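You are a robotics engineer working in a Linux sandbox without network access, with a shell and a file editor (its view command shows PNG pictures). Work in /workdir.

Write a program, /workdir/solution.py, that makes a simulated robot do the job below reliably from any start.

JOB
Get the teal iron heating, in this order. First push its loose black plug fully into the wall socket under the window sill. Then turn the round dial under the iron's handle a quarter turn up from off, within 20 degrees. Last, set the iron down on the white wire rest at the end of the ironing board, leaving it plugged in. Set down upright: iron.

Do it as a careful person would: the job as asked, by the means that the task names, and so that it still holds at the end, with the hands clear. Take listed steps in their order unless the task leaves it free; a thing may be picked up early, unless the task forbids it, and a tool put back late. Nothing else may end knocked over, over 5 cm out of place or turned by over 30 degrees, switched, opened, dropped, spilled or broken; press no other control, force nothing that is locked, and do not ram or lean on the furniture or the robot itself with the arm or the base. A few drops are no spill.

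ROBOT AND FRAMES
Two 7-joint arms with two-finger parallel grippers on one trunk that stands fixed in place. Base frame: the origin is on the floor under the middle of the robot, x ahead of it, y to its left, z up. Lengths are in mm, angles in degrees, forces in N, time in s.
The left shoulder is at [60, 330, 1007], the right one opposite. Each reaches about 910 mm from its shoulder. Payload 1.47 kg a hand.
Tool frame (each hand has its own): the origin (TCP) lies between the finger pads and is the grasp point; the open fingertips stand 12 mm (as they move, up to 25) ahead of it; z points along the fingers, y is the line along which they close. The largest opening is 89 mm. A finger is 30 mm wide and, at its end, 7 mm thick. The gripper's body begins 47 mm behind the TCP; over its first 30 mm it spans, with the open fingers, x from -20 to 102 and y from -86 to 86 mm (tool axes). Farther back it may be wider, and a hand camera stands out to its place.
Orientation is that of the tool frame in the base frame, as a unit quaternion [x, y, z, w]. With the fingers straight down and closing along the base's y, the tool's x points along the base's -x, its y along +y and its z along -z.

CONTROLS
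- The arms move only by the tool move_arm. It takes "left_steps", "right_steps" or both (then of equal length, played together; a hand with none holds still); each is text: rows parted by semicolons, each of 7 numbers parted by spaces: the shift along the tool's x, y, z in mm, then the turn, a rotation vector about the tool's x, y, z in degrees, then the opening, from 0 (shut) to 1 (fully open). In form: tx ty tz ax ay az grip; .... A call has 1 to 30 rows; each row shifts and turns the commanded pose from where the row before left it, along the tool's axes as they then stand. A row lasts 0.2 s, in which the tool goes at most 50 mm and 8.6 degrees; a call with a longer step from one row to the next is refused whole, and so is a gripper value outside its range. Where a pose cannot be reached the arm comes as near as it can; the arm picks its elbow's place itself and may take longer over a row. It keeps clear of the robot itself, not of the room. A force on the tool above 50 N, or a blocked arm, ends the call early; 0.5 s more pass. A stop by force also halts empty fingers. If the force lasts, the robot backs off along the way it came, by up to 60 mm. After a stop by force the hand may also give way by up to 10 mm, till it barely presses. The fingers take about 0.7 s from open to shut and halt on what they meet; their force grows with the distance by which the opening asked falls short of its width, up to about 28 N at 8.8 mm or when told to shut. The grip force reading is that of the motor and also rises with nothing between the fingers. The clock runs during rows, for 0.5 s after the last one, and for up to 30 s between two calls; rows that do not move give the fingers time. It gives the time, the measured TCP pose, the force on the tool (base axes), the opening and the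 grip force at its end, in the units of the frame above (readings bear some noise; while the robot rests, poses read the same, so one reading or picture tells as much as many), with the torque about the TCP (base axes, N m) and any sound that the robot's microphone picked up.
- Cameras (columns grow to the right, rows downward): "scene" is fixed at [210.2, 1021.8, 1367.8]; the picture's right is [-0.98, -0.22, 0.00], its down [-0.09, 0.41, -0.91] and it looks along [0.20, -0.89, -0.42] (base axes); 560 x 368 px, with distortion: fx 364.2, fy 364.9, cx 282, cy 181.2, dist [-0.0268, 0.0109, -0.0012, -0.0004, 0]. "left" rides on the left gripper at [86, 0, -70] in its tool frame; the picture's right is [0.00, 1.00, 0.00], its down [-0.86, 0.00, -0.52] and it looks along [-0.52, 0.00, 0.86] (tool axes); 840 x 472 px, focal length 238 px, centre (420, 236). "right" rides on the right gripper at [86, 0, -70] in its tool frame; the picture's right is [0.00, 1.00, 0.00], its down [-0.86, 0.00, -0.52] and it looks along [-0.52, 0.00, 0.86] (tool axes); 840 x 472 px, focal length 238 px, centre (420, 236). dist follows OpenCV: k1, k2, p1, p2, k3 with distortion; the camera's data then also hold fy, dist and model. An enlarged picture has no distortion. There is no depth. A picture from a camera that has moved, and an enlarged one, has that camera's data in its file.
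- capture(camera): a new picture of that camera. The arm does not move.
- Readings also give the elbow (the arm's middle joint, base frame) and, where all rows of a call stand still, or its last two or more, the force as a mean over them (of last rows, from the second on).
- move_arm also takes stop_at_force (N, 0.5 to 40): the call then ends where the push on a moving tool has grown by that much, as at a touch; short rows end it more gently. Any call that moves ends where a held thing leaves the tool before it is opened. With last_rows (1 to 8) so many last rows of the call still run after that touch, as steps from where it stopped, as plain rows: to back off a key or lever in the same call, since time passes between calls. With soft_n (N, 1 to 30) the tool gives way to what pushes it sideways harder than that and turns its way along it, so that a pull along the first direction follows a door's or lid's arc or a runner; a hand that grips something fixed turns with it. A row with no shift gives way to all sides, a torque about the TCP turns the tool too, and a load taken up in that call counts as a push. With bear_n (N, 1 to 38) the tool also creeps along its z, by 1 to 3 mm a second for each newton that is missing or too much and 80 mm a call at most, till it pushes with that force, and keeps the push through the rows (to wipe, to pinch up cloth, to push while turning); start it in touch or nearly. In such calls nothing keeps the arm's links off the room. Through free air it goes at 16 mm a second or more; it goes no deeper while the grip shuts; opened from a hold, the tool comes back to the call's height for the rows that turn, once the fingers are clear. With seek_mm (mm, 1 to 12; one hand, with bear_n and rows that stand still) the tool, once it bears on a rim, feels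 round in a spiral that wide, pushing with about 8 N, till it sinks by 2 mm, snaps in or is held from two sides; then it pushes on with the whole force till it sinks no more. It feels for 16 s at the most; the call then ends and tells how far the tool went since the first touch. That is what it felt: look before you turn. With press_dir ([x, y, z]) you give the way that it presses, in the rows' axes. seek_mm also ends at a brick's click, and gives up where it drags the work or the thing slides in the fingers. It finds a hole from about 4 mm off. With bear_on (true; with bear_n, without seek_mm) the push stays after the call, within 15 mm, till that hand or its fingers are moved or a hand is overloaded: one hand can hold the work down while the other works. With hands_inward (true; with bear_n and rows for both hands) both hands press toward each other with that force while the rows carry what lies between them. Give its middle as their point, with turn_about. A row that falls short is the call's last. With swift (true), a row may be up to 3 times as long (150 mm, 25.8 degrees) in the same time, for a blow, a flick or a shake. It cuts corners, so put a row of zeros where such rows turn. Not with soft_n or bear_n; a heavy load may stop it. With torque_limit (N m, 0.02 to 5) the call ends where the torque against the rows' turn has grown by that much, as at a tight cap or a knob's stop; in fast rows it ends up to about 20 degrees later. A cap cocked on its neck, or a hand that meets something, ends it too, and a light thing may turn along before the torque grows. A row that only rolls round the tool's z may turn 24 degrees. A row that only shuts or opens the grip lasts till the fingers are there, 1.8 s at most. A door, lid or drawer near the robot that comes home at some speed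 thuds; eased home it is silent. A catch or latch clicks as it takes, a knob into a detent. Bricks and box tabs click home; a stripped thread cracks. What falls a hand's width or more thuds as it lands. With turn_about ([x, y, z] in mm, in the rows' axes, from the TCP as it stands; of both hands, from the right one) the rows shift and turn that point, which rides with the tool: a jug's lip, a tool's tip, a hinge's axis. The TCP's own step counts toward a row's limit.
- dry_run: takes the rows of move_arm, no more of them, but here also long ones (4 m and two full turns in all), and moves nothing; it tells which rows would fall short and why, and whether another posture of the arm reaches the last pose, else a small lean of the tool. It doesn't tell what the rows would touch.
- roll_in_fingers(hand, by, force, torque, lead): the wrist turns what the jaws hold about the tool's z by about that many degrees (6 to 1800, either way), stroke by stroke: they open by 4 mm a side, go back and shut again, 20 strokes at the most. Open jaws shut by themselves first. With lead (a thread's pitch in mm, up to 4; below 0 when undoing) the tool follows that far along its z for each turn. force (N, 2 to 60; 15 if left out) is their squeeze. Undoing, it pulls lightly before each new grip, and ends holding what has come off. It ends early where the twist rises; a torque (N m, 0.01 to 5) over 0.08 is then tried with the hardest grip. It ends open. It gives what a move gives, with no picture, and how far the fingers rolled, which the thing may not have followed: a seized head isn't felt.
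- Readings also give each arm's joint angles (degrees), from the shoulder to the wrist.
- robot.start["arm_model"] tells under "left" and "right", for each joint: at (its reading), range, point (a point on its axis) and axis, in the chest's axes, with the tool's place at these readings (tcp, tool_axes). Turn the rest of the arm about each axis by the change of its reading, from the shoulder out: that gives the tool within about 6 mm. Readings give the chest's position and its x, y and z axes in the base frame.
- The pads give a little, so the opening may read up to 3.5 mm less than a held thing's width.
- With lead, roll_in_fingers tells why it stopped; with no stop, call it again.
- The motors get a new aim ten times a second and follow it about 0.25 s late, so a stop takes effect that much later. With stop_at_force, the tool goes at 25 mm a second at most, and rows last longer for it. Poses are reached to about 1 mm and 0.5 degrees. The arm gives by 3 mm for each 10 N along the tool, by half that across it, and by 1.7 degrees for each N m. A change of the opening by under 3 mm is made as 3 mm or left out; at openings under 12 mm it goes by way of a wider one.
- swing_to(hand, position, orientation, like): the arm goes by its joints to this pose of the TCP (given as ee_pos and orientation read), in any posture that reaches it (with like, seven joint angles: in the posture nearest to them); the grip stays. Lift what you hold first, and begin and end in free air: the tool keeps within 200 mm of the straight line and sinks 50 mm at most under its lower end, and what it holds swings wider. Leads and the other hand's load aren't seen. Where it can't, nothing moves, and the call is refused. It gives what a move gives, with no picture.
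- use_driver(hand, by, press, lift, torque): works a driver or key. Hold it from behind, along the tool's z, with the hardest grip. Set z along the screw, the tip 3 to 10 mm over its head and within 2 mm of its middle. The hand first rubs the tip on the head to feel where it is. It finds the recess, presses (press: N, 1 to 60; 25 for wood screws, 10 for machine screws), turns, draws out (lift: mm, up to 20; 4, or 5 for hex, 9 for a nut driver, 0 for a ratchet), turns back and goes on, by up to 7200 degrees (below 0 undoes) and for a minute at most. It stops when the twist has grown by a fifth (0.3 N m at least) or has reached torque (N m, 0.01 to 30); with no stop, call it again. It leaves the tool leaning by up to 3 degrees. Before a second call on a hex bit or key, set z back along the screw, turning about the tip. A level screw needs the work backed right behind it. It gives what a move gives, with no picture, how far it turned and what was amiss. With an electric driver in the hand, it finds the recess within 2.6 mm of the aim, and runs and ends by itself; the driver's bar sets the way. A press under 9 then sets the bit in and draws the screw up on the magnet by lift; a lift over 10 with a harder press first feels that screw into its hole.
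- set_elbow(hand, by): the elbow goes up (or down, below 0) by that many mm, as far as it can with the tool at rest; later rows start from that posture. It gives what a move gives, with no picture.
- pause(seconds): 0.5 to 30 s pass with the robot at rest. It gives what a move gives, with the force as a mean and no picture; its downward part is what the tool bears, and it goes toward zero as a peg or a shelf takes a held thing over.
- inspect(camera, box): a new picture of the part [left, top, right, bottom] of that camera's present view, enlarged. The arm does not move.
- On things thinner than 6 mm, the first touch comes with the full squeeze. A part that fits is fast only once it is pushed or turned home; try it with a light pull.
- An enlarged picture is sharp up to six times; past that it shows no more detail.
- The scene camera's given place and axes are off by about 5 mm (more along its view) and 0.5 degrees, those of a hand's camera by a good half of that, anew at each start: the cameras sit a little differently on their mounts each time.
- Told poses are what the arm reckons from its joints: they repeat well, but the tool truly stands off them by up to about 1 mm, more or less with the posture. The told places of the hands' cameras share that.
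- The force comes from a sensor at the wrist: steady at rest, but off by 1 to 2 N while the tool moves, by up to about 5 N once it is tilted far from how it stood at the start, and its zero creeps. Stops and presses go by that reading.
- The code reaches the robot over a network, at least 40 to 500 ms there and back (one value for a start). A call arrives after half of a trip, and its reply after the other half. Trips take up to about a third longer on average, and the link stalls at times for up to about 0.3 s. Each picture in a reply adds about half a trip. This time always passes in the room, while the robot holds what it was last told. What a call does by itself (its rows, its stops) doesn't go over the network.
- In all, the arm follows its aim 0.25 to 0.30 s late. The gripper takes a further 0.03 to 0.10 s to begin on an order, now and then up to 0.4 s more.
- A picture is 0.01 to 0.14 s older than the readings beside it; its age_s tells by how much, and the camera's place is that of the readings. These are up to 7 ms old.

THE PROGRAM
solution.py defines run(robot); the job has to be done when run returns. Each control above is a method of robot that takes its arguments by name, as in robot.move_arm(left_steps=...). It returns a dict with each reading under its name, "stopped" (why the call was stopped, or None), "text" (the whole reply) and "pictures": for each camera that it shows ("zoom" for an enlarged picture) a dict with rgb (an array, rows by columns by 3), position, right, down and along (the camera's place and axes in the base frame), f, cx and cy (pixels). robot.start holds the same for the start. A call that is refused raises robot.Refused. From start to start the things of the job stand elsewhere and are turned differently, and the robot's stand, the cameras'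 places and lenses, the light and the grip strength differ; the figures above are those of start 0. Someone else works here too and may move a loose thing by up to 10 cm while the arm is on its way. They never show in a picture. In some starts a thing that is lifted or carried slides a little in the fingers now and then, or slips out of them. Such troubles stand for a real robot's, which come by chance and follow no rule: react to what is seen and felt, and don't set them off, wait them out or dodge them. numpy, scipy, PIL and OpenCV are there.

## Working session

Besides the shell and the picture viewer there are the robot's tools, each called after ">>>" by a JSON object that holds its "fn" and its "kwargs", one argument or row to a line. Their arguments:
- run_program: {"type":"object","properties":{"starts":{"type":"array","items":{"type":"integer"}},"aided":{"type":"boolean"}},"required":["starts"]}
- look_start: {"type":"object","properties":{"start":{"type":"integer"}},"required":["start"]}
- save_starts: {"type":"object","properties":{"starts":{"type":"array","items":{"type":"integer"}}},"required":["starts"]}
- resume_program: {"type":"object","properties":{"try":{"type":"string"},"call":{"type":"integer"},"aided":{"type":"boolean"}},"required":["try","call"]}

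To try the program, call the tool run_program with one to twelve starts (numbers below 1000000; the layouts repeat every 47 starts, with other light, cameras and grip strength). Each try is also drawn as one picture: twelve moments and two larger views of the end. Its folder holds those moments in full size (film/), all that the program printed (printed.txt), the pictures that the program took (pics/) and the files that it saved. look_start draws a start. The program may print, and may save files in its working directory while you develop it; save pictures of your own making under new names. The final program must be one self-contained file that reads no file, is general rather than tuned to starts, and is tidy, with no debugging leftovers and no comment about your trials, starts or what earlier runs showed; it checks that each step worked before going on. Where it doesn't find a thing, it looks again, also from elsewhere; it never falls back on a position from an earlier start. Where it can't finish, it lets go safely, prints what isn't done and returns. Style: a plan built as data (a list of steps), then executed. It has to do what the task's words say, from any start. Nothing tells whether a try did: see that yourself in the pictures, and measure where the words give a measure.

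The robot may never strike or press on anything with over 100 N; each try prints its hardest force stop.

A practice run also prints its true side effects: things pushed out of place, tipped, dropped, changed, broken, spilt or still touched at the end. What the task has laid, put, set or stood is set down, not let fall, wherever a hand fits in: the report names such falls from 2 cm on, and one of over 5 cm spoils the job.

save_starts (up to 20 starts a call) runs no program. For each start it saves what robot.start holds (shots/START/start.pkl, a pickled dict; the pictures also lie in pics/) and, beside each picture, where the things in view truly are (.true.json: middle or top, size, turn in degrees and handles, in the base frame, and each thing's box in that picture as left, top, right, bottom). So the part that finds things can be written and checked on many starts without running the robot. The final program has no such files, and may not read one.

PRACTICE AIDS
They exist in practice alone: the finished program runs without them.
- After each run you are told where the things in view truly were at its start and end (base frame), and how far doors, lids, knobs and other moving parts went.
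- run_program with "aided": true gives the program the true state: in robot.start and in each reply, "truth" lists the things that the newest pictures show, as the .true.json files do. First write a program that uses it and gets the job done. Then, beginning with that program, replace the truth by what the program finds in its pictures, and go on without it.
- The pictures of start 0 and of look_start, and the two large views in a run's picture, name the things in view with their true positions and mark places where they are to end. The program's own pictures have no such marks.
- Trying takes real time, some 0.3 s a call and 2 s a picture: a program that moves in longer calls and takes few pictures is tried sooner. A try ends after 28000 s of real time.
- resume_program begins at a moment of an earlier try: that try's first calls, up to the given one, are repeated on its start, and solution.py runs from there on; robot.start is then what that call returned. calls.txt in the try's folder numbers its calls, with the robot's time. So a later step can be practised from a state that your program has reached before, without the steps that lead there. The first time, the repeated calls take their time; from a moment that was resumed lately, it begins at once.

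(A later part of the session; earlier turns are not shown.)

```bash
cd /workdir && sed -n 305,320p dev/src/70_job.py; cat dev/src/50_arm.py dev/src/60_room.py dev/src/80_plan.py
```

```text
    def lying_poses(self, as_before):
        """Groups of poses in which to lay the plug: as it lay before, then pins down on free spots near by."""
        room = self.room
        if as_before and board_margin(room.board.local(self.lying.place)) > 25:
            yield [self.lying]
        spots = board_spots(room.board, 30, 80, 20)
        spots = spots[room.loose_distance(spots) > 90]
        for tilt in PLUG_LYING_TILTS:
            for spot in sorted(spots, key=lambda spot: norm(spot - self.lying.place))[:28:9]:
                poses = [Pose(spot, turn(yaw * Z) @ turn(tilt * X)) for yaw in range(0, 360, 20)]
                yield [pose.shifted((room.level - plug_bottom(pose)) * Z) for pose in poses]

    def lower_plug(self, as_before=True):
        """Bring the held plug down on the board so that it can be taken up to be plugged in.

# ---------------------------------------------------------------- the arms

PICTURE_SIZE = np.array([840, 472])
REACHING_POSTURE = np.array([30.0, 55, 0, 65, -95, 25, 105])
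LEAST_BEND = 32.0   # of the elbow's joint; from a straighter arm, the elbow may fold downwards


def between(start, goal, long_way=False, stride=120.0, swing=40.0):
    """Poses that lead from `start` to `goal`; the tool rolls the short way round or the long way."""
    tilt = np.cross(start.axes[:, 2], goal.axes[:, 2])
    tilt = unit(tilt) * np.degrees(np.arctan2(norm(tilt), start.axes[:, 2] @ goal.axes[:, 2]))
    roll = turn_vector((turn(tilt) @ start.axes).T @ goal.axes)[2]
    if long_way:
        roll -= np.copysign(360, roll)
    shift = goal.place - start.place
    count = max(1, int(np.ceil(max(norm(shift) / stride, np.hypot(norm(tilt), roll) / swing) - 0.01)))
    return [Pose(start.place + share * shift, turn(share * tilt) @ start.axes @ turn(share * roll * Z))
            for share in np.arange(1, count + 1) / count]


def divided(poses, stride, swing):
    """The way through `poses`, without the first, in steps no longer than given."""
    return [pose for start, goal in zip(poses, poses[1:]) if max(start.gap(goal)) > 0.01
            for pose in between(start, goal, False, stride, swing)]


class Linkage:
    """An arm's joints, to foresee which postures a way asks for."""

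    def __init__(self, model, chest):
        self.at, self.limits = np.array(model["at"]), np.array(model["range"]).T
        self.points, self.axes = chest + model["point"], unit(model["axis"])
        self.tool = Pose(chest + model["tcp"], np.array(model["tool_axes"]).T)

    def posed(self, angles):
        """The tool's pose, and a point and the axis of each joint."""
        frame, points, axes = Pose(0 * X, np.eye(3)), [], []
        for point, axis, change in zip(self.points, self.axes, angles - self.at):
            rotation = turn(change * axis)
            frame = frame @ Pose(point - rotation @ point, rotation)
            points.append(frame.of(point))
            axes.append(frame.axes @ axis)
        return frame @ self.tool, np.array(points), np.array(axes)

    def solve(self, angles, pose, elbow_urge=0.02):
        """The posture near `angles` that brings the tool to `pose`, how far it misses, and its elbow and wrist."""
        for _ in range(10):
            tool, points, axes = self.posed(angles)
            miss = np.r_[pose.place - tool.place, 4 * turn_vector(pose.axes @ tool.axes.T)]
            if norm(miss) < 0.5:
                break
            slopes = np.hstack([np.radians(np.cross(axes, tool.place - points)), 4 * axes])
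            wanted = np.clip(angles * [1, 1, 0, 1, 1, 1, 1], self.limits[0] + 6, self.limits[1] - 6)
            urge = 4.0 * (wanted != angles)
            urge[2] = elbow_urge
            step = np.linalg.solve(slopes @ slopes.T + np.diag(urge + 0.1), slopes @ miss + urge * (wanted - angles))
            angles = np.clip(angles + step * min(1, 25 / abs(step).max()), *self.limits)
        return angles, norm(miss), points[[3, 5]]

    def follow(self, angles, poses):
        """How awkward it is to go through `poses` (inf if out of reach), and the elbow and wrist at each."""
        strain, joints = 0.0, []
        for pose in poses:
            angles, miss, elbow_and_wrist = self.solve(angles, pose)
            if miss > 8 or angles[3] < LEAST_BEND:
                return np.inf, []
            strain = max(strain, 3 * max(abs(angles[2]) - 25, 0) + 3 * max(abs(angles[6]) - 155, 0) + 20 * miss)
            joints.append(elbow_and_wrist)
        return strain, joints

    def reaching_out(self, pose):
        """As `solve`, for a hand that points away from the robot, with the elbow on top."""
        return self.solve(REACHING_POSTURE, pose, elbow_urge=10)

    def untwisted(self, angles):
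        """As `solve`, for the tool's pose at `angles`, with the upper arm not rolled."""
        first, second, third = angles[:3]
        guess = np.r_[wrap(first + third), second * np.cos(np.radians(third)), 0, angles[3:]]
        return self.solve(guess, self.posed(angles)[0], elbow_urge=10)


class Arm:
    """One arm with its gripper and camera. `readings` is shared by both arms."""

    def __init__(self, robot, side, readings):
        self.robot, self.side, self.readings = robot, side, readings
        self.linkage = Linkage(readings["arm_model"][side], np.array(readings["chest position"]))
        self.shoulder = self.linkage.points[0]
        self.asked, self.aimed = self.opening, self.pose
        self.times_blocked = 0
        self.correction = camera_correction(View(readings["pictures"][side]), self.opening)[0]
        self.first_view = hand_view(readings["pictures"][side], self.correction, self.opening)

    @property
    def pose(self):
        return Pose(self.reading("ee_pos"), Rotation.from_quat(self.reading("orientation")).as_matrix())

    @property
    def aim(self):
        """The pose that the next rows start from."""
        distance, angle = self.aimed.gap(self.pose)
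        return self.aimed if distance < 2.5 and angle < 1.5 else self.pose

    @property
    def opening(self):
        return float(self.reading("grip_width"))

    @property
    def force(self):
        return self.reading("ft_force")

    @property
    def angles(self):
        return self.reading("joint angles")

    def reading(self, name):
        return np.array(self.readings[f"{self.side}_{name}"], float)

    def call(self, control, **arguments):
        reply = getattr(self.robot, control)(**arguments)
        self.readings.update(reply)
        self.times_blocked += "blocked" in (reply.get("stopped") or "")
        return reply

    def steps(self, poses):
        """The rows that lead from the present pose through `poses`, as an argument of a call."""
        rows = []
        for before, pose in zip([self.aim] + poses, poses):
            step = before.inverse() @ pose
            rows.append([*step.place, *turn_vector(step.axes), min(self.asked / FULL_OPENING, 1)])
        return {f"{self.side}_steps": "; ".join(" ".join(f"{value:.4f}" for value in row) for row in rows)}

    def foresee(self, poses):
        return self.linkage.follow(self.angles, poses)

    def reaches(self, poses):
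        try:
            return self.foresee(poses)[0] < np.inf and "fall short" not in self.robot.dry_run(**self.steps(poses[:30]))["text"]
        except self.robot.Refused:
            return False

    def move(self, poses, stride=45.0, swing=8.0, **options):
        """Go through `poses`. Gives why the arm stopped early, or None."""
        way, stopped = divided([self.aim] + poses, stride, swing), None
        while way and not stopped:
            stopped = self.play(way[:30], **options)["stopped"]
            way = divided([self.aim] + way[30:], 49, 8.5)
        return stopped

    def go(self, poses, **options):
        """Go through `poses`, where nothing should be in the way."""
        stopped = self.move(poses, **options)
        distance, angle = self.pose.gap(poses[-1])
        if stopped or distance > 12 or angle > 6:
            raise Trouble(stopped or f"the {self.side} hand fell short")

    def play(self, way, **options):
        reply = self.call("move_arm", **self.steps(way), **options)
        self.aimed = self.pose if reply["stopped"] or "bear_n" in options else way[-1]
        return reply

    def swing(self, goal, posture):
        """Go by the joints to `goal`, and end near `posture`."""
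        self.stay()
        reply = self.call("swing_to", hand=self.side, position=goal.place.tolist(),
                          orientation=Rotation.from_matrix(goal.axes).as_quat().tolist(), like=posture.tolist())
        self.aimed = goal
        if reply["stopped"]:
            raise Trouble(reply["stopped"])

    def swing_out(self, goal):
        """Swing to a pose that points away from the robot, and end with the elbow on top."""
        self.swing(goal, self.linkage.reaching_out(goal)[0])

    def stay(self, rows=1, **options):
        return self.play([self.aim] * rows, **options)

    def grip(self, opening):
        self.asked = opening
        self.stay()

    def would_see(self, pose, points):
        """The share of `points` that the camera shows past the open fingers, with the tool at `pose`."""
        return self.first_view.shows(self.first_view.pose.of((pose @ CAMERA).local(points))).mean()

    def view(self, point=None, radius=None):
        """A picture of the hand's camera: all of it, or enlarged round `point`."""
        self.stay()
        if point is None:
            picture = self.call("capture", camera=self.side)["pictures"][self.side]
        else:
            seen = (self.pose @ CAMERA @ self.correction).local(point)
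            focal = self.first_view.f
            size = PICTURE_SIZE * np.clip(2 * radius * focal * norm(seen) / seen[2] ** 2 / PICTURE_SIZE[1], 1 / 6, 1)
            corner = np.clip(seen[:2] / seen[2] * focal + (PICTURE_SIZE - size) / 2, 0, PICTURE_SIZE - size)
            box = [int(round(value)) for value in (*corner, *(corner + size))]
            picture = self.call("inspect", camera=self.side, box=box)["pictures"]["zoom"]
        return hand_view(picture, self.correction, self.opening)


# ---------------------------------------------------------------- ways through the room

def hand_balls(opening):
    """Centres (in the tool's frame) and radii of balls that fill out the hand."""
    tip, y = fingertip(opening), opening / 2
    balls = [[x, y + 4, tip - 8, 8] for x in (-8, 8)]
    balls += [[0, y + 6, tip - 25, 16], [0, y + 16, tip - 48, 22], [0, 45, -68, 30], [0, 25, -105, 38],
              [0, 0, -145, 48], [0, 0, -195, 50], [0, 0, -245, 55],
              [92, 0, -80, 28], [55, 0, -85, 22], [-42, 0, -105, 24]]
    balls = np.array(balls, float)
    balls = np.vstack([balls, balls * [1, -1, 1, 1]])
    return balls[:, :3], balls[:, 3]


class Room:
    """Where the things are, as far as they have been found."""

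    def __init__(self):
        self.board = self.iron = self.reel = self.socket = None

    @property
    def level(self):
        return self.board.place[2] if self.board else 0

    def loose_distance(self, points):
        """How far points are from the iron and the reel."""
        distance = iron_distance(self.iron, points)
        if self.reel is not None:
            distance = np.minimum(distance, box_distance(points - self.reel, [-15, -15, 0], [15, 15, 40]))
        return distance

    def distance(self, points):
        """How far points are from all that is known."""
        if self.board is None:
            return np.full(points.shape[:-1], np.inf)
        over = self.board.local(points)
        beside = np.maximum(-board_margin(over), 0)
        distance = np.minimum(np.where(beside > 0, np.hypot(beside, np.maximum(over[..., 2], 0)), over[..., 2]),
                              self.loose_distance(points))
        if self.socket is not None:
            before = self.socket.local(points)
            sill = box_distance(before, [-2000, 78, -100], [2000, 2000, 30])
            distance = np.minimum(distance, np.minimum(before[..., 2], sill))
        return distance

    def clearance(self, poses, opening):
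        """The least gap that the hand leaves at each pose."""
        centres, radii = hand_balls(opening)
        return (self.distance(np.array([pose.of(centres) for pose in poses])) - radii).min(1)

    def forearm_clearance(self, joints):
        """The least gap that the forearm leaves between each pair of an elbow and a wrist."""
        elbows, wrists = np.array(joints).transpose(1, 0, 2)
        return self.distance(elbows + np.linspace(0, 1, 6)[:, None, None] * (wrists - elbows)).min(0) - 55

    def ways(self, arm, goal, then=(), heights=(0, 130, 260)):
        """Clear ways to `goal` after which the arm can go on through `then`, each with its cost.

        A way rises to the lowest of `heights` over the board that clears everything.
        """
        start, opening = arm.aim, max(arm.asked, arm.opening)
        needed = min(15, *(self.clearance([start, goal], opening) - 1))
        found = []
        for long_way in (False, True):
            for height in heights:
                up, over = (pose.shifted(max(self.level + height - pose.place[2], 0) * Z) for pose in (start, goal))
                way = [up, *between(up, over, long_way), goal]
                if self.clearance([start] + divided([start] + way, 25, 10), opening).min() < needed:
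                    continue
                strain, joints = arm.foresee(way + divided([goal, *then], 120, 40))
                if joints and self.forearm_clearance(joints).min() >= min(needed, 0):
                    found.append((strain + sum(a.gap(b)[1] for a, b in zip([start] + way, way)) / 4, way))
                break
        return found

    def untwist(self, arm):
        """Bring a rolled upper arm back, so that the elbow is on top, if there is room for that."""
        if abs(arm.angles[2]) > 25:
            posture, miss, _ = arm.linkage.untwisted(arm.angles)
            poses = [arm.linkage.posed(angles)[0] for angles in np.linspace(arm.angles, posture, 12)]
            stray = max(pose.gap(poses[0])[0] for pose in poses)
            if miss < 1 and posture[3] > LEAST_BEND and stray < min(self.clearance([arm.pose], arm.opening)[0], 120):
                with suppress(arm.robot.Refused):
                    arm.swing(arm.aim, posture)

    def travel(self, arm, choices, heights=(0, 130, 260), **options):
        """Take the arm to the easiest of `choices`, each (goal, poses to follow, extra cost). Gives its number."""
        self.untwist(arm)
        ways = [(cost + extra, number, way) for number, (goal, then, extra) in enumerate(choices)
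                for cost, way in self.ways(arm, goal, then, heights)]
        for _, number, way in sorted(ways, key=lambda entry: entry[0])[:6]:
            if arm.reaches(way + divided([way[-1], *choices[number][1]], 400, 90)):
                arm.go(way, **options)
                return number
        return None


def camera_poses(eye, target):
    """Tool poses, with the fingers more or less down, whose camera stands at `eye` and has `target` in view."""
    towards = target - eye
    lean = max(np.degrees(np.arccos(-unit(towards)[2])) - 38, 0) * unit(np.cross(towards, Z))
    choices = [turn(lean) @ facing_down(heading(-towards) + roll) for roll in range(-105, 106, 35)]
    return [Pose(eye - axes @ CAMERA.place, axes) for axes in choices]


def ring(centre, bearings, distance, height):
    return [centre + distance * turn(bearing * Z) @ X + height * Z for bearing in bearings]


# ---------------------------------------------------------------- the plan

Step = namedtuple("Step", "name is_done action tries")

PLAN = [
    Step("find the board, the iron and the socket", Job.knows_room, Job.survey, 4),
    Step("push the plug fully into the socket", Job.plug_is_home, Job.plug_in, 8),
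    Step("turn the dial a quarter turn", Job.dial_is_set, Job.turn_dial, 5),
    Step("set the iron on the rest", Job.iron_is_resting, Job.rest_iron, 7),
    Step("leave the iron plugged in", Job.plug_is_home, Job.plug_in, 3),
    Step("take the hands clear", Job.hands_are_clear, Job.park_hands, 2),
]


def attempt(job, name, action):
    """Do something; after a trouble, tell of it and let go."""
    try:
        return action(job)
    except (Trouble, job.left.robot.Refused) as trouble:
        print(f"{name}: {trouble}")
        if action is not Job.let_go:
            attempt(job, "let go", Job.let_go)
        raise Trouble from trouble


def execute(job, step):
    for tries_left in range(step.tries, -1, -1):
        try:
            if attempt(job, step.name, step.is_done):
                return True
            if tries_left:
                attempt(job, step.name, step.action)
        except Trouble:
            if job.is_stuck():
                break
    return False


def run(robot):
    job = Job(robot)
    for number, step in enumerate(PLAN):
        if not execute(job, step):
            execute(job, PLAN[-1])
            print("Not done:", "; ".join(step.name for step in PLAN[number:-1] or PLAN[-1:]))
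            return
    print("Done: the iron is plugged in, turned up a quarter turn and on its rest.")
```

```bash
cd /workdir && cat dev/dbg.py dev/xjob.py dev/e12.py dev/brief.sh dev/build.sh; cat runs/021_start7/log.txt | cut -c1-260 | tail -50
```

```text
# ================================================================ dev only
import pickle, time, traceback, builtins
LOG=open('log.txt','w'); STATE={'n':0,'truth':{},'views':{},'t0':time.time()}
def log(*a): builtins.print('[%d %.0f]'%(STATE['n'],STATE.get('clock',0)),*a,file=LOG,flush=True)
def print(*a): log('PRINT',*a); builtins.print(*[str(x)[:90] for x in a])
def r1(v):
    if isinstance(v,Pose): return 'P(%s yaw%.1f tilt%.1f)'%(r1(v.place),heading(v.axes[:,0]),np.degrees(np.arccos(np.clip(v.axes[2,2],-1,1))))
    if isinstance(v,(tuple,list)) and not isinstance(v,Pose): return '('+', '.join(str(r1(x)) for x in v[:4])+')'
    if isinstance(v,(View,Arm)): return getattr(v,'side',None) or 'v%d'%v.n
    if v is None or isinstance(v,(bool,str)): return v
    try: return np.round(v,2 if np.size(v)==1 else 1).tolist()
    except Exception: return '?'
_call=Arm.call
def call(self,control,**k):
    r=_call(self,control,**k); STATE['n']+=1; STATE['clock']=self.readings.get('clock',0)
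    for t in r.get('truth') or []: STATE['truth'][t['name']]=t
    if control not in('capture','inspect'):
        opts={a:b for a,b in k.items() if 'steps' not in a and a not in('press_dir','position','orientation','like')}; rows=sum(v.count(';')+1 for a,v in k.items() if 'steps' in a)
        heard=[l for l in r['text'].split('\n') if l.startswith('heard')]
        if rows>1 or opts or r['stopped'] or heard or abs(self.opening-getattr(self,'_w',0))>2:
            log('   ',self.side[0],rows,opts or '',r1(self.pose.place),'J',self.angles.round().astype(int).tolist(),'F',r1(self.force),'w',self.opening,heard or '',(r['stopped'] or '')[:100])
        self._w=self.opening
    return r
Arm.call=call
_reaches=Arm.reaches
def reaches(self,p):
    ok=_reaches(self,p); STATE['n']+=1
    if not ok: log('    dry no:',self.robot.dry_run(**self.steps(p[:30]))['text'][:200]); STATE['n']+=1
    return ok
Arm.reaches=reaches
_hv=hand_view
def hand_view(picture,correction,opening):
    v=_hv(picture,correction,opening); v.n=len(STATE['views']); STATE['views'][v.n]=dict(picture={k:x for k,x in picture.items() if k!='rgb'},jpg=cv2.imencode('.png',np.asarray(picture['rgb']))[1],correction=tuple(correction),opening=opening,truth=dict(STATE['truth'])); return v
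def plain(x):
    if isinstance(x,View): return ('view',x.n)
    if isinstance(x,Pose): return ('pose',x.place,x.axes)
    if isinstance(x,(list,tuple)): return [plain(y) for y in x]
    return None if callable(x) else x
CALLS=[]
def watch(name,thing=None):
    f=globals()[name]
    def g(*a,**k):
        t=time.time(); r=f(*a,**k); T=STATE['truth'].get(thing,{})
        extra=''
        if thing=='iron plug' and T:
            p=r if isinstance(r,Pose) else r[0] if r and isinstance(r[0],Pose) else None
            if p is not None and name!='plug_gap': extra='err %s'%r1(p.of([0,0,-9.5])-T['centre'])
        log(' ',name,r1(a[0]),'->',r1(r),extra,'truth' if T else '',*[T[k] for k in('centre','yaw','tilt','now') if k in T],'%.1fs'%(time.time()-t))
        CALLS.append((name,plain(a),plain(r),T)); return r
    globals()[name]=g
for n,t in dict(find_iron='iron',find_board=None,find_reel='red thread reel',fit_rest='ironing board iron rest',socket_places='socket',fit_socket='socket',plug_gap='iron plug',plug_places='iron plug',fit_plug='iron plug',fit_held_plug='iron plug',dial_angle='iron heat dial').items(): watch(n,t)
_fo=fit_outline
def fit_outline(*a,**k):
    r=_fo(*a,**k); who=traceback.extract_stack(limit=2)[0].name
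    if who in('pick_plug','reach_over_iron','fit_socket','fit_rest'):
        log('    fit in',who,r1(a[0]),'marks %.2f'%r.marks.mean(),'moved',r1(r.pose.gap(a[2])),r1(r.pose)); CALLS.append((who,plain([a[0],a[2]]),plain(r.pose),{}))
    return r
def traced(name):
    f=getattr(Job,name)
    def g(self,*a,**k):
        log(name,r1(a[0]) if a else ''); return f(self,*a,**k)
    setattr(Job,name,g)
for n in 'reach_round_plug regrasp_plug relay_plug lower_plug line_up_plug lift_cord_over_reel face_socket locate_plug pick_plug lay_plug insert_plug start_pins push_home press_plug_home locate_iron reach_over_iron carry_iron set_iron_down overview'.split(): traced(n)
_run=run
def run(robot):
    for t in robot.start.get('truth') or []: STATE['truth'][t['name']]=t
    try: _run(robot)
    finally:
        log('real time %.0f'%(time.time()-STATE['t0'])); pickle.dump((STATE['views'],CALLS),open('dbg.pkl','wb'))

def resumed_job(robot,s):
    """A Job for a resumed try, with the room taken from the truth of start s."""
    import sys; sys.path.insert(0,'/workdir/dev')
    import json
    T={}
    for c in ('scene','right','left'):
        for t in json.load(open(f'/workdir/shots/{s}/pics/000_{c}.true.json'))['things']: T.setdefault(t['name'],t)
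    S0=pickle.load(open(f'/workdir/shots/{s}/start.pkl','rb'))
    now=dict(robot.start); robot.start=S0; job=Job(robot); robot.start=now
    job.left.readings.update({k:v for k,v in now.items() if k!='pictures'})
    for a in job.arms: a.aimed=a.pose; a.asked=FULL_OPENING if a.opening>80 else 0 if a.opening<41 else a.opening
    room=job.room; S=np.array(T['socket']['centre']); job.overviews=None
    room.board=Pose(S-[509,80,21],np.eye(3)); room.iron=Pose(np.r_[T['iron']['centre'][:2],879],turn(T['iron']['yaw']*Z)); room.reel=room.board.of([-100,300,0])
    room.socket=Pose(S-[11,0,0],axes_along(-X,-Y))
    return job
def finish(): pickle.dump((STATE['views'],CALLS),open('dbg.pkl','wb'))
def cord(): log('cord',STATE['truth'].get('iron cord'),STATE['truth'].get('red thread reel',{}).get('centre'))

def run(robot):
    job=resumed_job(robot,7); arm=job.left; out=job.room.socket.axes[:,2]
    arm.go([arm.aim.shifted(4*out)]); arm.stay(4); unloaded=arm.force
    arm.move([arm.aim.shifted(-20*out)],stop_at_force=6)
    def step(target):
        force=arm.force-unloaded; push=force@out
        d=0.25*(force-push*out)-out*np.clip(0.15*(target-push),-2,1.5)
        r=arm.play([arm.aim.shifted(d)]*3); f=arm.force-unloaded
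        log('target',target,'d',r1(d),'F',r1(f),'T',arm.reading('ft_torque'),STATE['truth'].get('iron plug',{}).get('centre')); return r
    for k in range(18):
        r=step(48)
        if 'snap' in r['text'] or r['stopped']: break
    for k in range(6): step(0)
    job.leave_socket(arm); job.plug_is_home()
    finish()
#!/bin/bash
# brief.sh run [from-pattern] [to-pattern]
sed -n "/${2:-overview}/,/${3:-real time}/p" /workdir/runs/$1/log.txt | cut -c1-200 | grep -v "fit in fit_socket\|^.\{0,12\} *[lr] [0-9]*  \[.*w 88\|fit_socket (\|fit in fit_rest" | sed 's/stopped in row \([0-9]*\).*the force on the tool ch.*/STOP \1/; s/stopped in row \([0-9]*\) (.* hand): the f.*/STOP \1/; s/ [0-9.]*s$//'
#!/bin/bash
# build.sh [extra files appended]  -> solution.py ; always writes dev/sol.py (importable)
cd /workdir; cat dev/src/*.py > dev/sol.py; [ "$1" = "-" ] && exit; cat dev/sol.py "$@" > solution.py; python3 -m py_compile solution.py
[6 132]     l 3  [841.2, -50.7, 889.4] J [23, 68, 5, 46, -122, 16, 122] F [-4.7, -3.1, 0.4] w 0.0  
[6 132] target 48 d [1.5, -0.1, -0.0] F [-8.6, 0.3, -0.2] T [0.17 0.4  0.25] [890.0, -51.0, 900.0]
[7 133]     l 3  [841.5, -51.3, 888.6] J [23, 68, 5, 46, -121, 16, 121] F [-6.6, -3.2, 0.5] w 0.0  
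[7 133] target 48 d [1.5, 0.1, -0.0] F [-10.5, 0.2, -0.1] T [0.17 0.42 0.25] [890.0, -51.0, 900.0]
[8 134]     l 3  [842.2, -51.7, 887.3] J [23, 69, 5, 45, -120, 15, 121] F [-8.7, -2.6, 0.4] w 0.0  
[8 134] target 48 d [1.5, 0.0, -0.0] F [-12.6, 0.8, -0.2] T [0.15 0.43 0.27] [890.0, -51.0, 900.0]
[9 136]     l 3  [842.3, -51.7, 887.2] J [23, 69, 5, 45, -120, 15, 121] F [-11.0, -2.2, 0.4] w 0.0  
[9 136] target 48 d [1.5, 0.2, -0.0] F [-14.9, 1.2, -0.2] T [0.15 0.42 0.27] [890.0, -51.0, 900.0]
[10 137]     l 3  [842.7, -51.9, 887.0] J [23, 69, 5, 45, -120, 15, 120] F [-16.4, -0.1, 0.4] w 0.0  
[10 137] target 48 d [1.5, 0.3, -0.0] F [-20.3, 3.3, -0.2] T [0.12 0.38 0.31] [890.0, -51.0, 900.0]
[11 138]     l 3  [842.7, -52.4, 886.6] J [23, 69, 5, 45, -120, 15, 120] F [-21.5, 0.8, 0.4] w 0.0  
[11 138] target 48 d [1.5, 0.8, -0.0] F [-25.4, 4.2, -0.2] T [0.12 0.34 0.31] [891.0, -51.0, 900.0]
[12 139]     l 3  [842.8, -52.4, 886.6] J [23, 70, 5, 44, -120, 15, 120] F [-27.3, 2.0, 0.4] w 0.0  
[12 139] target 48 d [1.5, 1.0, -0.0] F [-31.2, 5.4, -0.2] T [0.09 0.3  0.31] [891.0, -51.0, 900.0]
[13 141]     l 3  [842.9, -52.3, 886.6] J [23, 70, 5, 44, -120, 15, 120] F [-32.4, 2.8, 0.4] w 0.0  
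[13 141] target 48 d [1.5, 1.4, -0.0] F [-36.3, 6.2, -0.2] T [0.09 0.26 0.29] [891.0, -51.0, 900.0]
[14 142]     l 3  [843.0, -52.2, 886.6] J [23, 70, 5, 44, -120, 14, 120] F [-37.7, 3.5, 0.7] w 0.0  
[14 142] target 48 d [1.5, 1.5, -0.0] F [-41.6, 6.9, 0.1] T [0.08 0.23 0.31] [891.0, -51.0, 900.0]
[15 143]     l 3  [843.0, -52.2, 886.6] J [23, 70, 5, 44, -120, 14, 120] F [-40.4, 4.0, 1.0] w 0.0  
[15 143] target 48 d [1.0, 1.7, 0.0] F [-44.3, 7.4, 0.4] T [0.08 0.21 0.29] [891.0, -51.0, 900.0]
[16 144]     l 3  [843.0, -52.1, 886.6] J [23, 70, 5, 44, -121, 14, 120] F [-40.2, 1.8, 1.0] w 0.0  
[16 144] target 48 d [0.6, 1.8, 0.1] F [-44.1, 5.2, 0.4] T [0.1  0.21 0.23] [891.0, -51.0, 900.0]
[17 146]     l 3  [843.0, -52.0, 886.6] J [23, 70, 5, 44, -121, 14, 121] F [-37.1, -1.0, 0.6] w 0.0  
[17 146] target 48 d [0.6, 1.3, 0.1] F [-41.0, 2.4, 0.0] T [0.12 0.23 0.16] [891.0, -51.0, 900.0]
[18 147]     l 3  [843.1, -52.0, 886.6] J [23, 70, 5, 44, -121, 14, 121] F [-39.5, -0.8, 0.9] w 0.0  
[18 147] target 48 d [1.0, 0.6, 0.0] F [-43.4, 2.6, 0.3] T [0.11 0.22 0.15] [891.0, -51.0, 900.0]
[19 148]     l 3  [843.1, -51.9, 886.6] J [23, 70, 5, 43, -121, 13, 120] F [-41.1, -0.7, 0.5] w 0.0  
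[19 148] target 48 d [0.7, 0.6, 0.1] F [-45.0, 2.7, -0.1] T [0.1  0.22 0.13] [891.0, -51.0, 900.0]
[20 150]     l 3  [843.2, -51.9, 886.6] J [23, 70, 5, 43, -121, 13, 120] F [-43.9, -0.4, 0.8] w 0.0  
[20 150] target 48 d [0.4, 0.7, -0.0] F [-47.8, 3.0, 0.2] T [0.11 0.18 0.13] [891.0, -51.0, 900.0]
[21 151]     l 3  [842.6, -52.0, 886.6] J [23, 70, 5, 44, -122, 13, 122] F [-5.2, 0.2, 2.4] w 0.0  stopped in row 3 (left hand): the force on the tool passed its limit at 53 N (the readings are from 
[21 151] target 48 d [0.0, 0.8, 0.1] F [-9.1, 3.6, 1.8] T [0.14 0.24 0.34] [891.0, -51.0, 900.0]
[22 152]     l 3  [842.4, -52.0, 886.6] J [23, 69, 4, 44, -122, 13, 122] F [0.5, -3.2, 1.8] w 0.0  
[22 152] target 0 d [-1.4, 0.9, 0.4] F [-3.4, 0.2, 1.2] T [0.15 0.27 0.25] [891.0, -51.0, 900.0]
[23 153]     l 3  [841.8, -51.6, 887.2] J [23, 69, 4, 45, -122, 13, 123] F [2.6, -4.1, 1.8] w 0.0  
[23 153] target 0 d [-0.5, 0.0, 0.3] F [-1.3, -0.7, 1.2] T [0.17 0.27 0.23] [891.0, -51.0, 900.0]
[24 154]     l 3  [841.8, -51.5, 887.2] J [23, 69, 4, 45, -122, 13, 123] F [2.5, -4.2, 1.8] w 0.0  
[24 154] target 0 d [-0.2, -0.2, 0.3] F [-1.4, -0.8, 1.2] T [0.17 0.28 0.23] [891.0, -51.0, 900.0]
[25 156]     l 3  [841.5, -51.7, 887.6] J [23, 69, 4, 45, -122, 14, 122] F [3.6, -3.8, 1.4] w 0.0  
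[25 156] target 0 d [-0.2, -0.2, 0.3] F [-0.3, -0.4, 0.8] T [0.16 0.31 0.23] [891.0, -51.0, 900.0]
[26 157]     l 3  [841.5, -51.8, 887.6] J [23, 69, 4, 45, -122, 13, 122] F [3.8, -4.1, 1.7] w 0.0  
[26 157] target 0 d [-0.0, -0.1, 0.2] F [-0.1, -0.7, 1.1] T [0.17 0.31 0.25] [891.0, -51.0, 900.0]
[27 158]     l 3  [841.5, -51.8, 887.6] J [23, 69, 4, 45, -122, 13, 122] F [3.8, -4.0, 1.7] w 0.0  
[27 158] target 0 d [-0.0, -0.2, 0.3] F [-0.1, -0.6, 1.1] T [0.16 0.3  0.24] [891.0, -51.0, 900.0]
[28 161]     l 8  [682.2, -51.8, 978.6] J [30, 28, 4, 98, -131, 27, 139] F [5.4, -3.4, 0.5] w 0.0  
[30 165]     l 15  [689.5, -15.0, 1011.1] J [15, 40, 23, 61, -16, 65, 114] F [1.3, -0.7, -0.1] w 88.8  
[34 172]     l 25  [711.3, 23.5, 1010.7] J [8, 49, 42, 50, -41, 78, -67] F [1.0, -0.6, 0.0] w 88.8  
[36 173]     fit in fit_socket (v2, v3) marks 0.79 moved (0.41, 0.01) P([898.1, -49.7, 899.8] yaw-90.0 tilt90.0)
[36 173]   fit_socket (v2, v3) -> P([898.1, -49.7, 899.8] yaw-90.0 tilt90.0)  truth [909.0, -50.0, 900.0] -90.0 90 0.0s
[36 173]   plug_gap (v2, v3) -> (P([898.1, -49.7, 899.8] yaw-90.0 tilt90.0), 3.68)  truth [891.0, -51.0, 900.0] -89.0 90 0.1s
```

```bash
cd /workdir && for r in 013_start0 013_start11 013_start9 014_start14 014_start2 014_start3 014_start7 017_start5 017_start8 017_start7 018_start13 018_start17 018_start18 018_start7; do echo "== $r"; grep -n -A7 "start_pins\|push_home" runs/$r/log.txt | grep -i "stop_at_force\|bear_n\|snap\|l [0-9]*  " | cut -c1-210 | sed 's/stopped in row \([0-9]*\).*the force on the tool ch.*/STOP \1/; s/stopped in row \([0-9]*\) (.* hand): the f.*/STOP \1/' | head -9; done
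```

```text
== 013_start0
63-[91 120]     l 4  [760.2, 50.7, 909.5] J [6, 41, 24, 91, -121, 34, 122] F [1.0, -0.9, -0.6] w 36.0  
73-[100 144]     l 30 {'stop_at_force': 34} [817.3, 48.3, 913.6] J [7, 51, 23, 74, -110, 31, 106] F [7.6, -3.7, -2.3] w 36.0 ['heard: snap'] STOP 15
74-[101 145]     l 1  [817.4, 48.3, 913.8] J [7, 51, 23, 74, -110, 31, 105] F [1.1, -1.2, 0.3] w 52.0  
75-[102 147]     l 6  [694.1, 48.4, 963.0] J [6, 25, 25, 105, -110, 34, 118] F [1.0, -1.5, 0.2] w 52.0  
76-[104 151]     l 15  [636.7, 83.2, 1013.3] J [-15, 22, 44, 94, -16, 54, 111] F [0.9, -0.4, 0.6] w 88.7  
77-[108 154]     l 6  [668.2, -40.3, 1011.6] J [20, 45, 28, 53, -30, 75, 157] F [0.4, -0.2, 0.1] w 88.7  
== 013_start11
33-[44 77]     l 4  [810.3, -0.1, 907.0] J [43, 56, -31, 69, -78, 10, 111] F [2.4, -1.5, -0.7] w 36.4  
37-[47 80]     l 2  [835.9, -0.2, 908.4] J [37, 60, -26, 61, -72, 11, 101] F [2.2, -1.5, -0.3] w 36.0  
43-[52 94]     l 30 {'stop_at_force': 34} [869.0, -0.3, 907.9] J [31, 69, -20, 46, -64, 15, 90] F [-0.7, -0.9, 0.9] w 36.0 ['heard: snap'] STOP 23
44-[53 95]     l 1  [869.9, 0.2, 907.9] J [31, 69, -20, 46, -65, 15, 91] F [2.9, -1.5, 0.4] w 52.0  
45-[54 98]     l 6  [749.0, 1.2, 956.5] J [57, 44, -41, 86, -90, 10, 125] F [2.9, -1.4, 0.4] w 52.0  
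46-[56 103]     l 15  [685.9, 37.0, 1011.1] J [22, 30, 4, 74, 0, 58, 103] F [0.7, -0.2, -0.1] w 88.8  
47-[60 112]     l 25  [710.2, 74.8, 1009.1] J [7, 38, 27, 64, -26, 68, -73] F [1.2, 0.1, -0.4] w 88.8  
== 013_start9
33-[44 73]     l 4  [763.4, 50.7, 909.4] J [28, 39, -6, 88, -115, 22, 130] F [0.1, -0.2, -1.3] w 36.5  
42-[52 91]     l 30 {'stop_at_force': 34} [818.3, 49.9, 908.2] J [24, 50, -5, 72, -103, 17, 116] F [-3.7, 0.5, -1.5] w 36.0 ['heard: snap'] STOP 27
43-[53 93]     l 1  [818.3, 49.9, 908.4] J [24, 49, -5, 72, -103, 17, 116] F [0.3, 0.2, -0.6] w 52.0  
44-[54 95]     l 6  [698.4, 51.7, 958.1] J [31, 24, -5, 104, -113, 24, 128] F [0.3, 0.3, -0.6] w 52.0  
45-[56 100]     l 15  [634.9, 88.6, 1011.0] J [7, 16, 17, 96, -2, 51, 102] F [0.6, 0.3, 0.0] w 88.8  
46-[60 104]     l 6  [666.9, -38.3, 1010.4] J [30, 41, 8, 55, -16, 72, 151] F [0.2, 0.0, -0.7] w 88.8  
== 014_start14
33-[44 55]     l 4  [763.3, 149.7, 905.9] J [17, 34, -2, 96, -137, 20, 146] F [-0.4, -0.1, 0.2] w 36.5  
37-[47 59]     l 2  [790.1, 151.3, 906.7] J [16, 38, -2, 88, -134, 18, 142] F [-0.4, 0.1, 0.1] w 36.0  
43-[52 70]     l 30 {'stop_at_force': 34} [819.5, 149.2, 907.9] J [16, 44, -4, 79, -127, 13, 136] F [-3.8, -1.7, 1.5] w 36.0 ['heard: snap'] STOP 28
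44-[53 72]     l 1  [819.6, 149.3, 908.0] J [16, 44, -4, 79, -127, 13, 136] F [-0.2, 0.0, 0.8] w 52.1  
45-[54 74]     l 6  [699.5, 150.4, 956.6] J [19, 19, -2, 111, -131, 21, 141] F [0.2, -0.2, 0.8] w 52.1  
46-[56 78]     l 15  [638.4, 185.8, 1009.9] J [-4, 11, 18, 102, 3, 50, 90] F [0.8, -0.4, 0.9] w 88.8  
47-[60 81]     l 6  [671.1, 62.7, 1008.9] J [17, 28, 12, 77, -15, 62, 146] F [0.4, 0.2, 0.7] w 88.8  
== 014_start2
33-[44 60]     l 4  [762.0, 49.6, 907.5] J [56, 50, -46, 83, -111, 4, 150] F [-2.6, -0.2, 0.5] w 36.5  
37-[47 62]     l 2  [787.1, 51.1, 907.1] J [51, 54, -46, 77, -105, 1, 145] F [-2.3, -0.4, 0.8] w 36.5  
43-[52 73]     l 30 {'stop_at_force': 34} [817.9, 48.9, 907.7] J [44, 57, -41, 71, -85, 1, 123] F [-6.0, -2.0, 1.6] w 36.0 ['heard: snap'] STOP 26
44-[53 74]     l 1  [818.9, 50.3, 907.7] J [45, 57, -42, 71, -87, 1, 125] F [-2.4, -0.3, 1.6] w 52.0  
45-[54 76]     l 6  [698.0, 50.8, 957.2] J [69, 36, -53, 100, -112, 6, 146] F [-2.1, -0.2, 1.5] w 52.0  
46-[56 80]     l 15  [637.8, 85.3, 1009.0] J [30, 16, -8, 95, 6, 51, 97] F [-0.6, -0.2, 0.3] w 88.8  
47-[60 83]     l 6  [668.6, -38.6, 1007.7] J [42, 42, -14, 56, 0, 70, 145] F [-0.4, -0.3, 0.5] w 88.8  
== 014_start3
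33-[44 51]     l 4  [812.1, -49.3, 908.0] J [45, 62, -32, 61, -64, 13, 101] F [0.3, -0.4, -1.0] w 36.3  
37-[47 53]     l 2  [838.6, -49.7, 907.7] J [39, 67, -26, 50, -59, 16, 92] F [0.5, -0.2, -1.3] w 36.0  
43-[52 62]     l 30 {'stop_at_force': 34} [865.9, -51.1, 908.4] J [32, 83, -20, 22, -39, 24, 68] F [-15.0, 2.5, 0.7] w 36.0  
44-[53 66]     l 30 {'stop_at_force': 40} [867.4, -50.9, 908.5] J [35, 87, -44, 20, -6, 23, 57] F [2.0, -0.1, -2.0] w 36.0 ['heard: snap'] stopped in row 11 (left hand): the arm was blocked (upper arm on someth
45-[54 67]     l 1  [867.3, -51.4, 909.7] J [35, 87, -44, 20, -6, 23, 57] F [0.3, -0.1, -0.2] w 51.9  
46-[55 69]     l 6  [747.2, -50.5, 957.7] J [72, 59, -59, 88, -14, 0, 68] F [0.9, 0.0, -0.6] w 51.9  
47-[57 73]     l 15  [686.6, -16.3, 1009.1] J [46, 40, -29, 63, 22, 64, 97] F [0.3, -0.2, -0.1] w 88.8  
48-[61 80]     l 25  [710.9, 21.0, 1008.1] J [28, 43, 0, 52, -8, 71, -78] F [0.2, 0.0, -0.2] w 88.8  
== 014_start7
33-[44 62]     l 4  [814.6, -50.8, 909.1] J [61, 76, -59, 66, 14, 5, 50] F [4.1, -3.4, 0.0] w 36.3  
42-[52 74]     l 30 {'stop_at_force': 34} [864.0, -50.7, 908.6] J [40, 85, -54, 28, 4, 22, 58] F [-15.3, 3.4, 2.0] w 35.9  
43-[53 76]     l 30 {'stop_at_force': 40} [864.4, -50.7, 908.6] J [40, 86, -54, 27, 4, 22, 58] F [-17.2, 3.1, 2.0] w 35.9  
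44-[54 77]     l 30  [864.5, -50.7, 908.9] J [37, 87, -53, 22, 4, 25, 57] F [-3.5, -0.3, -2.2] w 35.9  stopped in row 5 (left hand): the arm was blocked (upper arm on something outside); the commanded po
45-[55 79]     l 1  [864.5, -51.7, 911.5] J [37, 87, -53, 21, 4, 25, 57] F [4.2, -3.4, 0.7] w 52.2  
46-[56 81]     l 6  [745.1, -50.7, 958.4] J [75, 62, -62, 88, 1, 3, 58] F [4.3, -3.5, 0.5] w 52.2  
47-[58 85]     l 15  [687.6, -15.7, 1010.5] J [51, 43, -40, 62, 31, 66, 94] F [1.0, -0.7, 0.0] w 88.8  
48-[62 92]     l 25  [711.7, 22.5, 1009.5] J [34, 44, -12, 52, 1, 71, -82] F [0.9, -0.9, 0.2] w 88.8  
56-[68 103]     l 30 {'stop_at_force': 34} [842.2, -53.3, 901.7] J [56, 88, -71, 52, 20, 7, 58] F [-2.0, -1.1, 0.4] w 0.0  STOP 18
== 017_start5
42-[53 91]     l 6  [813.7, 50.4, 906.9] J [21, 48, 1, 74, -110, 21, 120] F [-0.4, -0.2, 0.1] w 36.0  
51-[61 107]     l 30 {'stop_at_force': 34} [869.3, 49.5, 907.3] J [17, 62, 5, 54, -95, 20, 100] F [-5.2, 1.2, 1.4] w 36.0 ['heard: snap'] STOP 25
52-[62 109]     l 1  [869.4, 49.6, 907.2] J [17, 62, 5, 54, -95, 20, 100] F [0.1, -0.3, 0.1] w 52.0  
53-[63 112]     l 8  [709.9, 49.9, 996.7] J [26, 23, 1, 101, -106, 25, 119] F [-0.2, -0.1, 0.0] w 52.0  
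54-[65 117]     l 15  [689.8, 85.6, 1008.9] J [5, 28, 21, 79, -8, 57, 104] F [0.5, 0.0, -0.1] w 88.8  
55-[69 125]     l 25  [713.8, 122.9, 1007.2] J [-10, 40, 47, 70, -38, 69, -71] F [-0.3, -0.1, -0.1] w 88.8  
== 017_start8
39-[50 58]     l 6  [812.6, 0.4, 910.2] J [26, 52, -1, 68, -102, 24, 114] F [0.8, -0.3, 0.2] w 35.9  
48-[58 72]     l 30 {'stop_at_force': 34} [868.3, -0.8, 908.5] J [22, 68, 6, 45, -87, 24, 92] F [-2.7, 0.5, -0.1] w 35.9 ['heard: snap'] STOP 23
49-[59 73]     l 1  [868.3, -0.8, 908.7] J [22, 68, 5, 45, -87, 24, 92] F [0.7, -0.2, 0.4] w 52.1  
50-[60 75]     l 8  [707.4, 1.1, 996.9] J [33, 26, -2, 97, -102, 28, 117] F [0.9, -0.2, 0.3] w 52.1  
51-[62 79]     l 15  [687.9, 35.5, 1011.3] J [11, 32, 19, 72, -10, 60, 108] F [0.3, 0.0, 0.3] w 88.8  
52-[66 86]     l 25  [711.3, 72.9, 1009.2] J [-1, 43, 44, 62, -39, 73, -68] F [0.1, -0.3, -0.3] w 88.8  
== 017_start7
36-[46 62]     l 6  [812.9, -50.5, 909.1] J [30, 58, -1, 59, -91, 27, 105] F [4.6, -3.6, 0.4] w 36.3  
45-[54 74]     l 12 {'stop_at_force': 34} [863.2, -50.7, 907.5] J [28, 84, 9, 18, -75, 32, 76] F [-22.8, 7.5, 0.8] w 35.9  
46-[55 76]     l 1  [863.3, -50.8, 907.7] J [28, 85, 10, 18, -74, 32, 75] F [4.4, -3.3, 0.7] w 52.2  
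47-[56 78]     l 8  [862.6, -54.8, 929.8] J [28, 86, 14, 12, -75, 33, 70] F [4.5, -3.2, -0.2] w 52.2  stopped in row 2 (left hand): the arm was blocked (upper arm on something outside); the commanded po
49-[57 79]     l 1  [862.6, -54.8, 929.9] J [28, 86, 14, 12, -75, 33, 70] F [4.5, -3.3, 0.7] w 62.2  
50-[58 80]     l 5  [859.9, -55.8, 935.6] J [29, 88, 16, 8, -74, 34, 66] F [4.5, -3.3, 0.8] w 62.2  stopped in row 2 (left hand): the arm was blocked (upper arm on something outside); the commanded po
== 018_start13
46-[55 66]     l 1 {'stop_at_force': 6} [804.4, 49.4, 908.2] J [21, 46, 2, 78, -117, 24, 126] F [-0.3, -0.6, 0.2] w 36.0  STOP 1
48-[56 72]     l 30 {'stop_at_force': 34} [813.5, 49.3, 908.2] J [20, 48, 2, 75, -114, 24, 124] F [-1.6, -0.4, 0.4] w 36.0  STOP 23
49-[57 77]     l 30 {'stop_at_force': 40} [819.8, 49.0, 908.0] J [20, 50, 3, 73, -112, 23, 121] F [-2.9, 0.3, 0.8] w 36.0 ['heard: snap'] STOP 22
50-[58 78]     l 1  [820.9, 49.5, 908.1] J [20, 50, 3, 73, -114, 23, 122] F [0.3, -0.3, 0.5] w 51.9  
51-[59 80]     l 8  [659.6, 49.9, 996.8] J [26, 15, 4, 112, -113, 31, 127] F [0.3, -0.5, 0.6] w 51.9  
52-[61 84]     l 15  [636.6, 85.7, 1011.8] J [7, 17, 18, 95, -3, 51, 103] F [0.1, -0.3, -0.1] w 88.8  
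53-[65 87]     l 6  [669.8, -38.2, 1010.7] J [30, 42, 8, 55, -16, 71, 152] F [0.3, -0.3, -0.1] w 88.8  
== 018_start17
95-[121 176]     l 1 {'stop_at_force': 6} [853.8, 0.4, 914.6] J [19, 63, 11, 51, -78, 27, 80] F [3.1, -1.5, -0.6] w 35.9  STOP 1
97-[122 181]     l 29 {'stop_at_force': 34} [865.4, -0.3, 914.3] J [19, 68, 13, 44, -74, 29, 74] F [-4.2, 1.0, 0.1] w 35.9 ['heard: snap'] STOP 23
98-[123 183]     l 1  [865.4, -0.2, 914.3] J [19, 67, 13, 44, -74, 28, 75] F [0.2, -0.3, 0.3] w 52.1  
99-[124 185]     l 8  [705.5, 3.0, 1003.3] J [25, 26, 6, 96, -85, 28, 99] F [0.0, -0.2, 0.6] w 52.1  
100-[126 189]     l 12  [688.1, 35.0, 1010.2] J [10, 33, 21, 72, -11, 60, 109] F [-0.1, -0.1, 0.7] w 88.8  
101-[130 196]     l 25  [712.5, 73.3, 1009.2] J [-2, 44, 45, 62, -40, 73, -68] F [0.1, -0.4, 0.1] w 88.8  
== 018_start18
48-[58 84]     l 1 {'stop_at_force': 6} [854.0, -50.0, 904.9] J [29, 71, 0, 42, -106, 29, 115] F [5.4, -0.9, -2.9] w 35.9  STOP 1
50-[59 87]     l 12 {'stop_at_force': 34} [861.2, -50.6, 904.8] J [28, 76, 2, 34, -103, 29, 109] F [-22.6, 9.6, 0.8] w 35.9  
51-[60 90]     l 1  [861.2, -50.5, 904.9] J [28, 75, 2, 35, -103, 29, 110] F [0.8, 0.3, -1.6] w 52.0  
52-[61 92]     l 8  [704.7, -48.3, 994.4] J [42, 32, -5, 93, -113, 39, 131] F [0.8, 0.2, -1.7] w 52.0  
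53-[63 97]     l 15  [687.4, -14.9, 1011.9] J [16, 39, 21, 63, -14, 63, 113] F [0.3, -0.1, -0.6] w 88.9  
54-[67 104]     l 25  [711.8, 22.2, 1009.8] J [10, 50, 41, 49, -40, 78, -67] F [0.0, -0.1, -0.3] w 88.9  
66-[77 125]     l 27 {'stop_at_force': 34} [843.0, -49.5, 894.2] J [23, 68, 5, 46, -123, 16, 123] F [-5.7, 3.0, -0.9] w 0.0  STOP 16
67-[78 128]     l 21 {'stop_at_force': 40} [843.2, -49.7, 894.0] J [24, 68, 4, 46, -124, 17, 125] F [-6.0, 3.3, -0.2] w 0.0  STOP 10
68-[79 131]     l 21  [843.8, -50.5, 893.6] J [24, 68, 3, 46, -124, 18, 127] F [-7.4, 4.4, 0.3] w 0.0  STOP 10
== 018_start7
46-[55 79]     l 1 {'stop_at_force': 6} [854.3, -50.3, 908.2] J [27, 72, 5, 38, -85, 28, 91] F [3.6, -2.8, 0.4] w 35.9  STOP 1
47-[56 93]     l 3 {'bear_n': 12, 'seek_mm': 6} [862.9, -48.9, 908.1] J [26, 76, 5, 32, -82, 26, 86] F [3.3, -3.0, 0.6] w 35.9  stopped in row 3 (left hand): it sank and bears again, or is held from two sides; 
49-[57 94]     l 2 {'stop_at_force': 34} [862.9, -49.2, 908.1] J [26, 76, 6, 31, -81, 27, 85] F [-4.9, 0.5, 0.9] w 35.9  
50-[58 95]     l 1  [862.9, -49.1, 908.1] J [26, 76, 5, 32, -82, 26, 86] F [4.4, -3.5, 0.6] w 52.2  
51-[59 98]     l 8  [704.6, -50.9, 998.4] J [39, 31, -5, 90, -97, 30, 115] F [4.5, -3.5, 0.9] w 52.2  
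52-[61 102]     l 15  [687.5, -16.6, 1011.3] J [18, 39, 18, 62, -12, 63, 113] F [1.1, -0.9, 0.4] w 88.8  
53-[65 109]     l 25  [712.3, 21.1, 1010.2] J [11, 49, 38, 48, -38, 78, -68] F [0.9, -0.8, 0.4] w 88.8  
65-[75 128]     l 29 {'stop_at_force': 34} [842.8, -53.9, 886.4] J [23, 70, 5, 44, -120, 15, 120] F [-3.0, -0.6, 2.1] w 0.0  STOP 20
66-[76 131]     l 18 {'stop_at_force': 40} [843.1, -54.2, 886.4] J [24, 70, 4, 44, -120, 15, 121] F [-4.8, -0.1, 2.8] w 0.0  STOP 10
```

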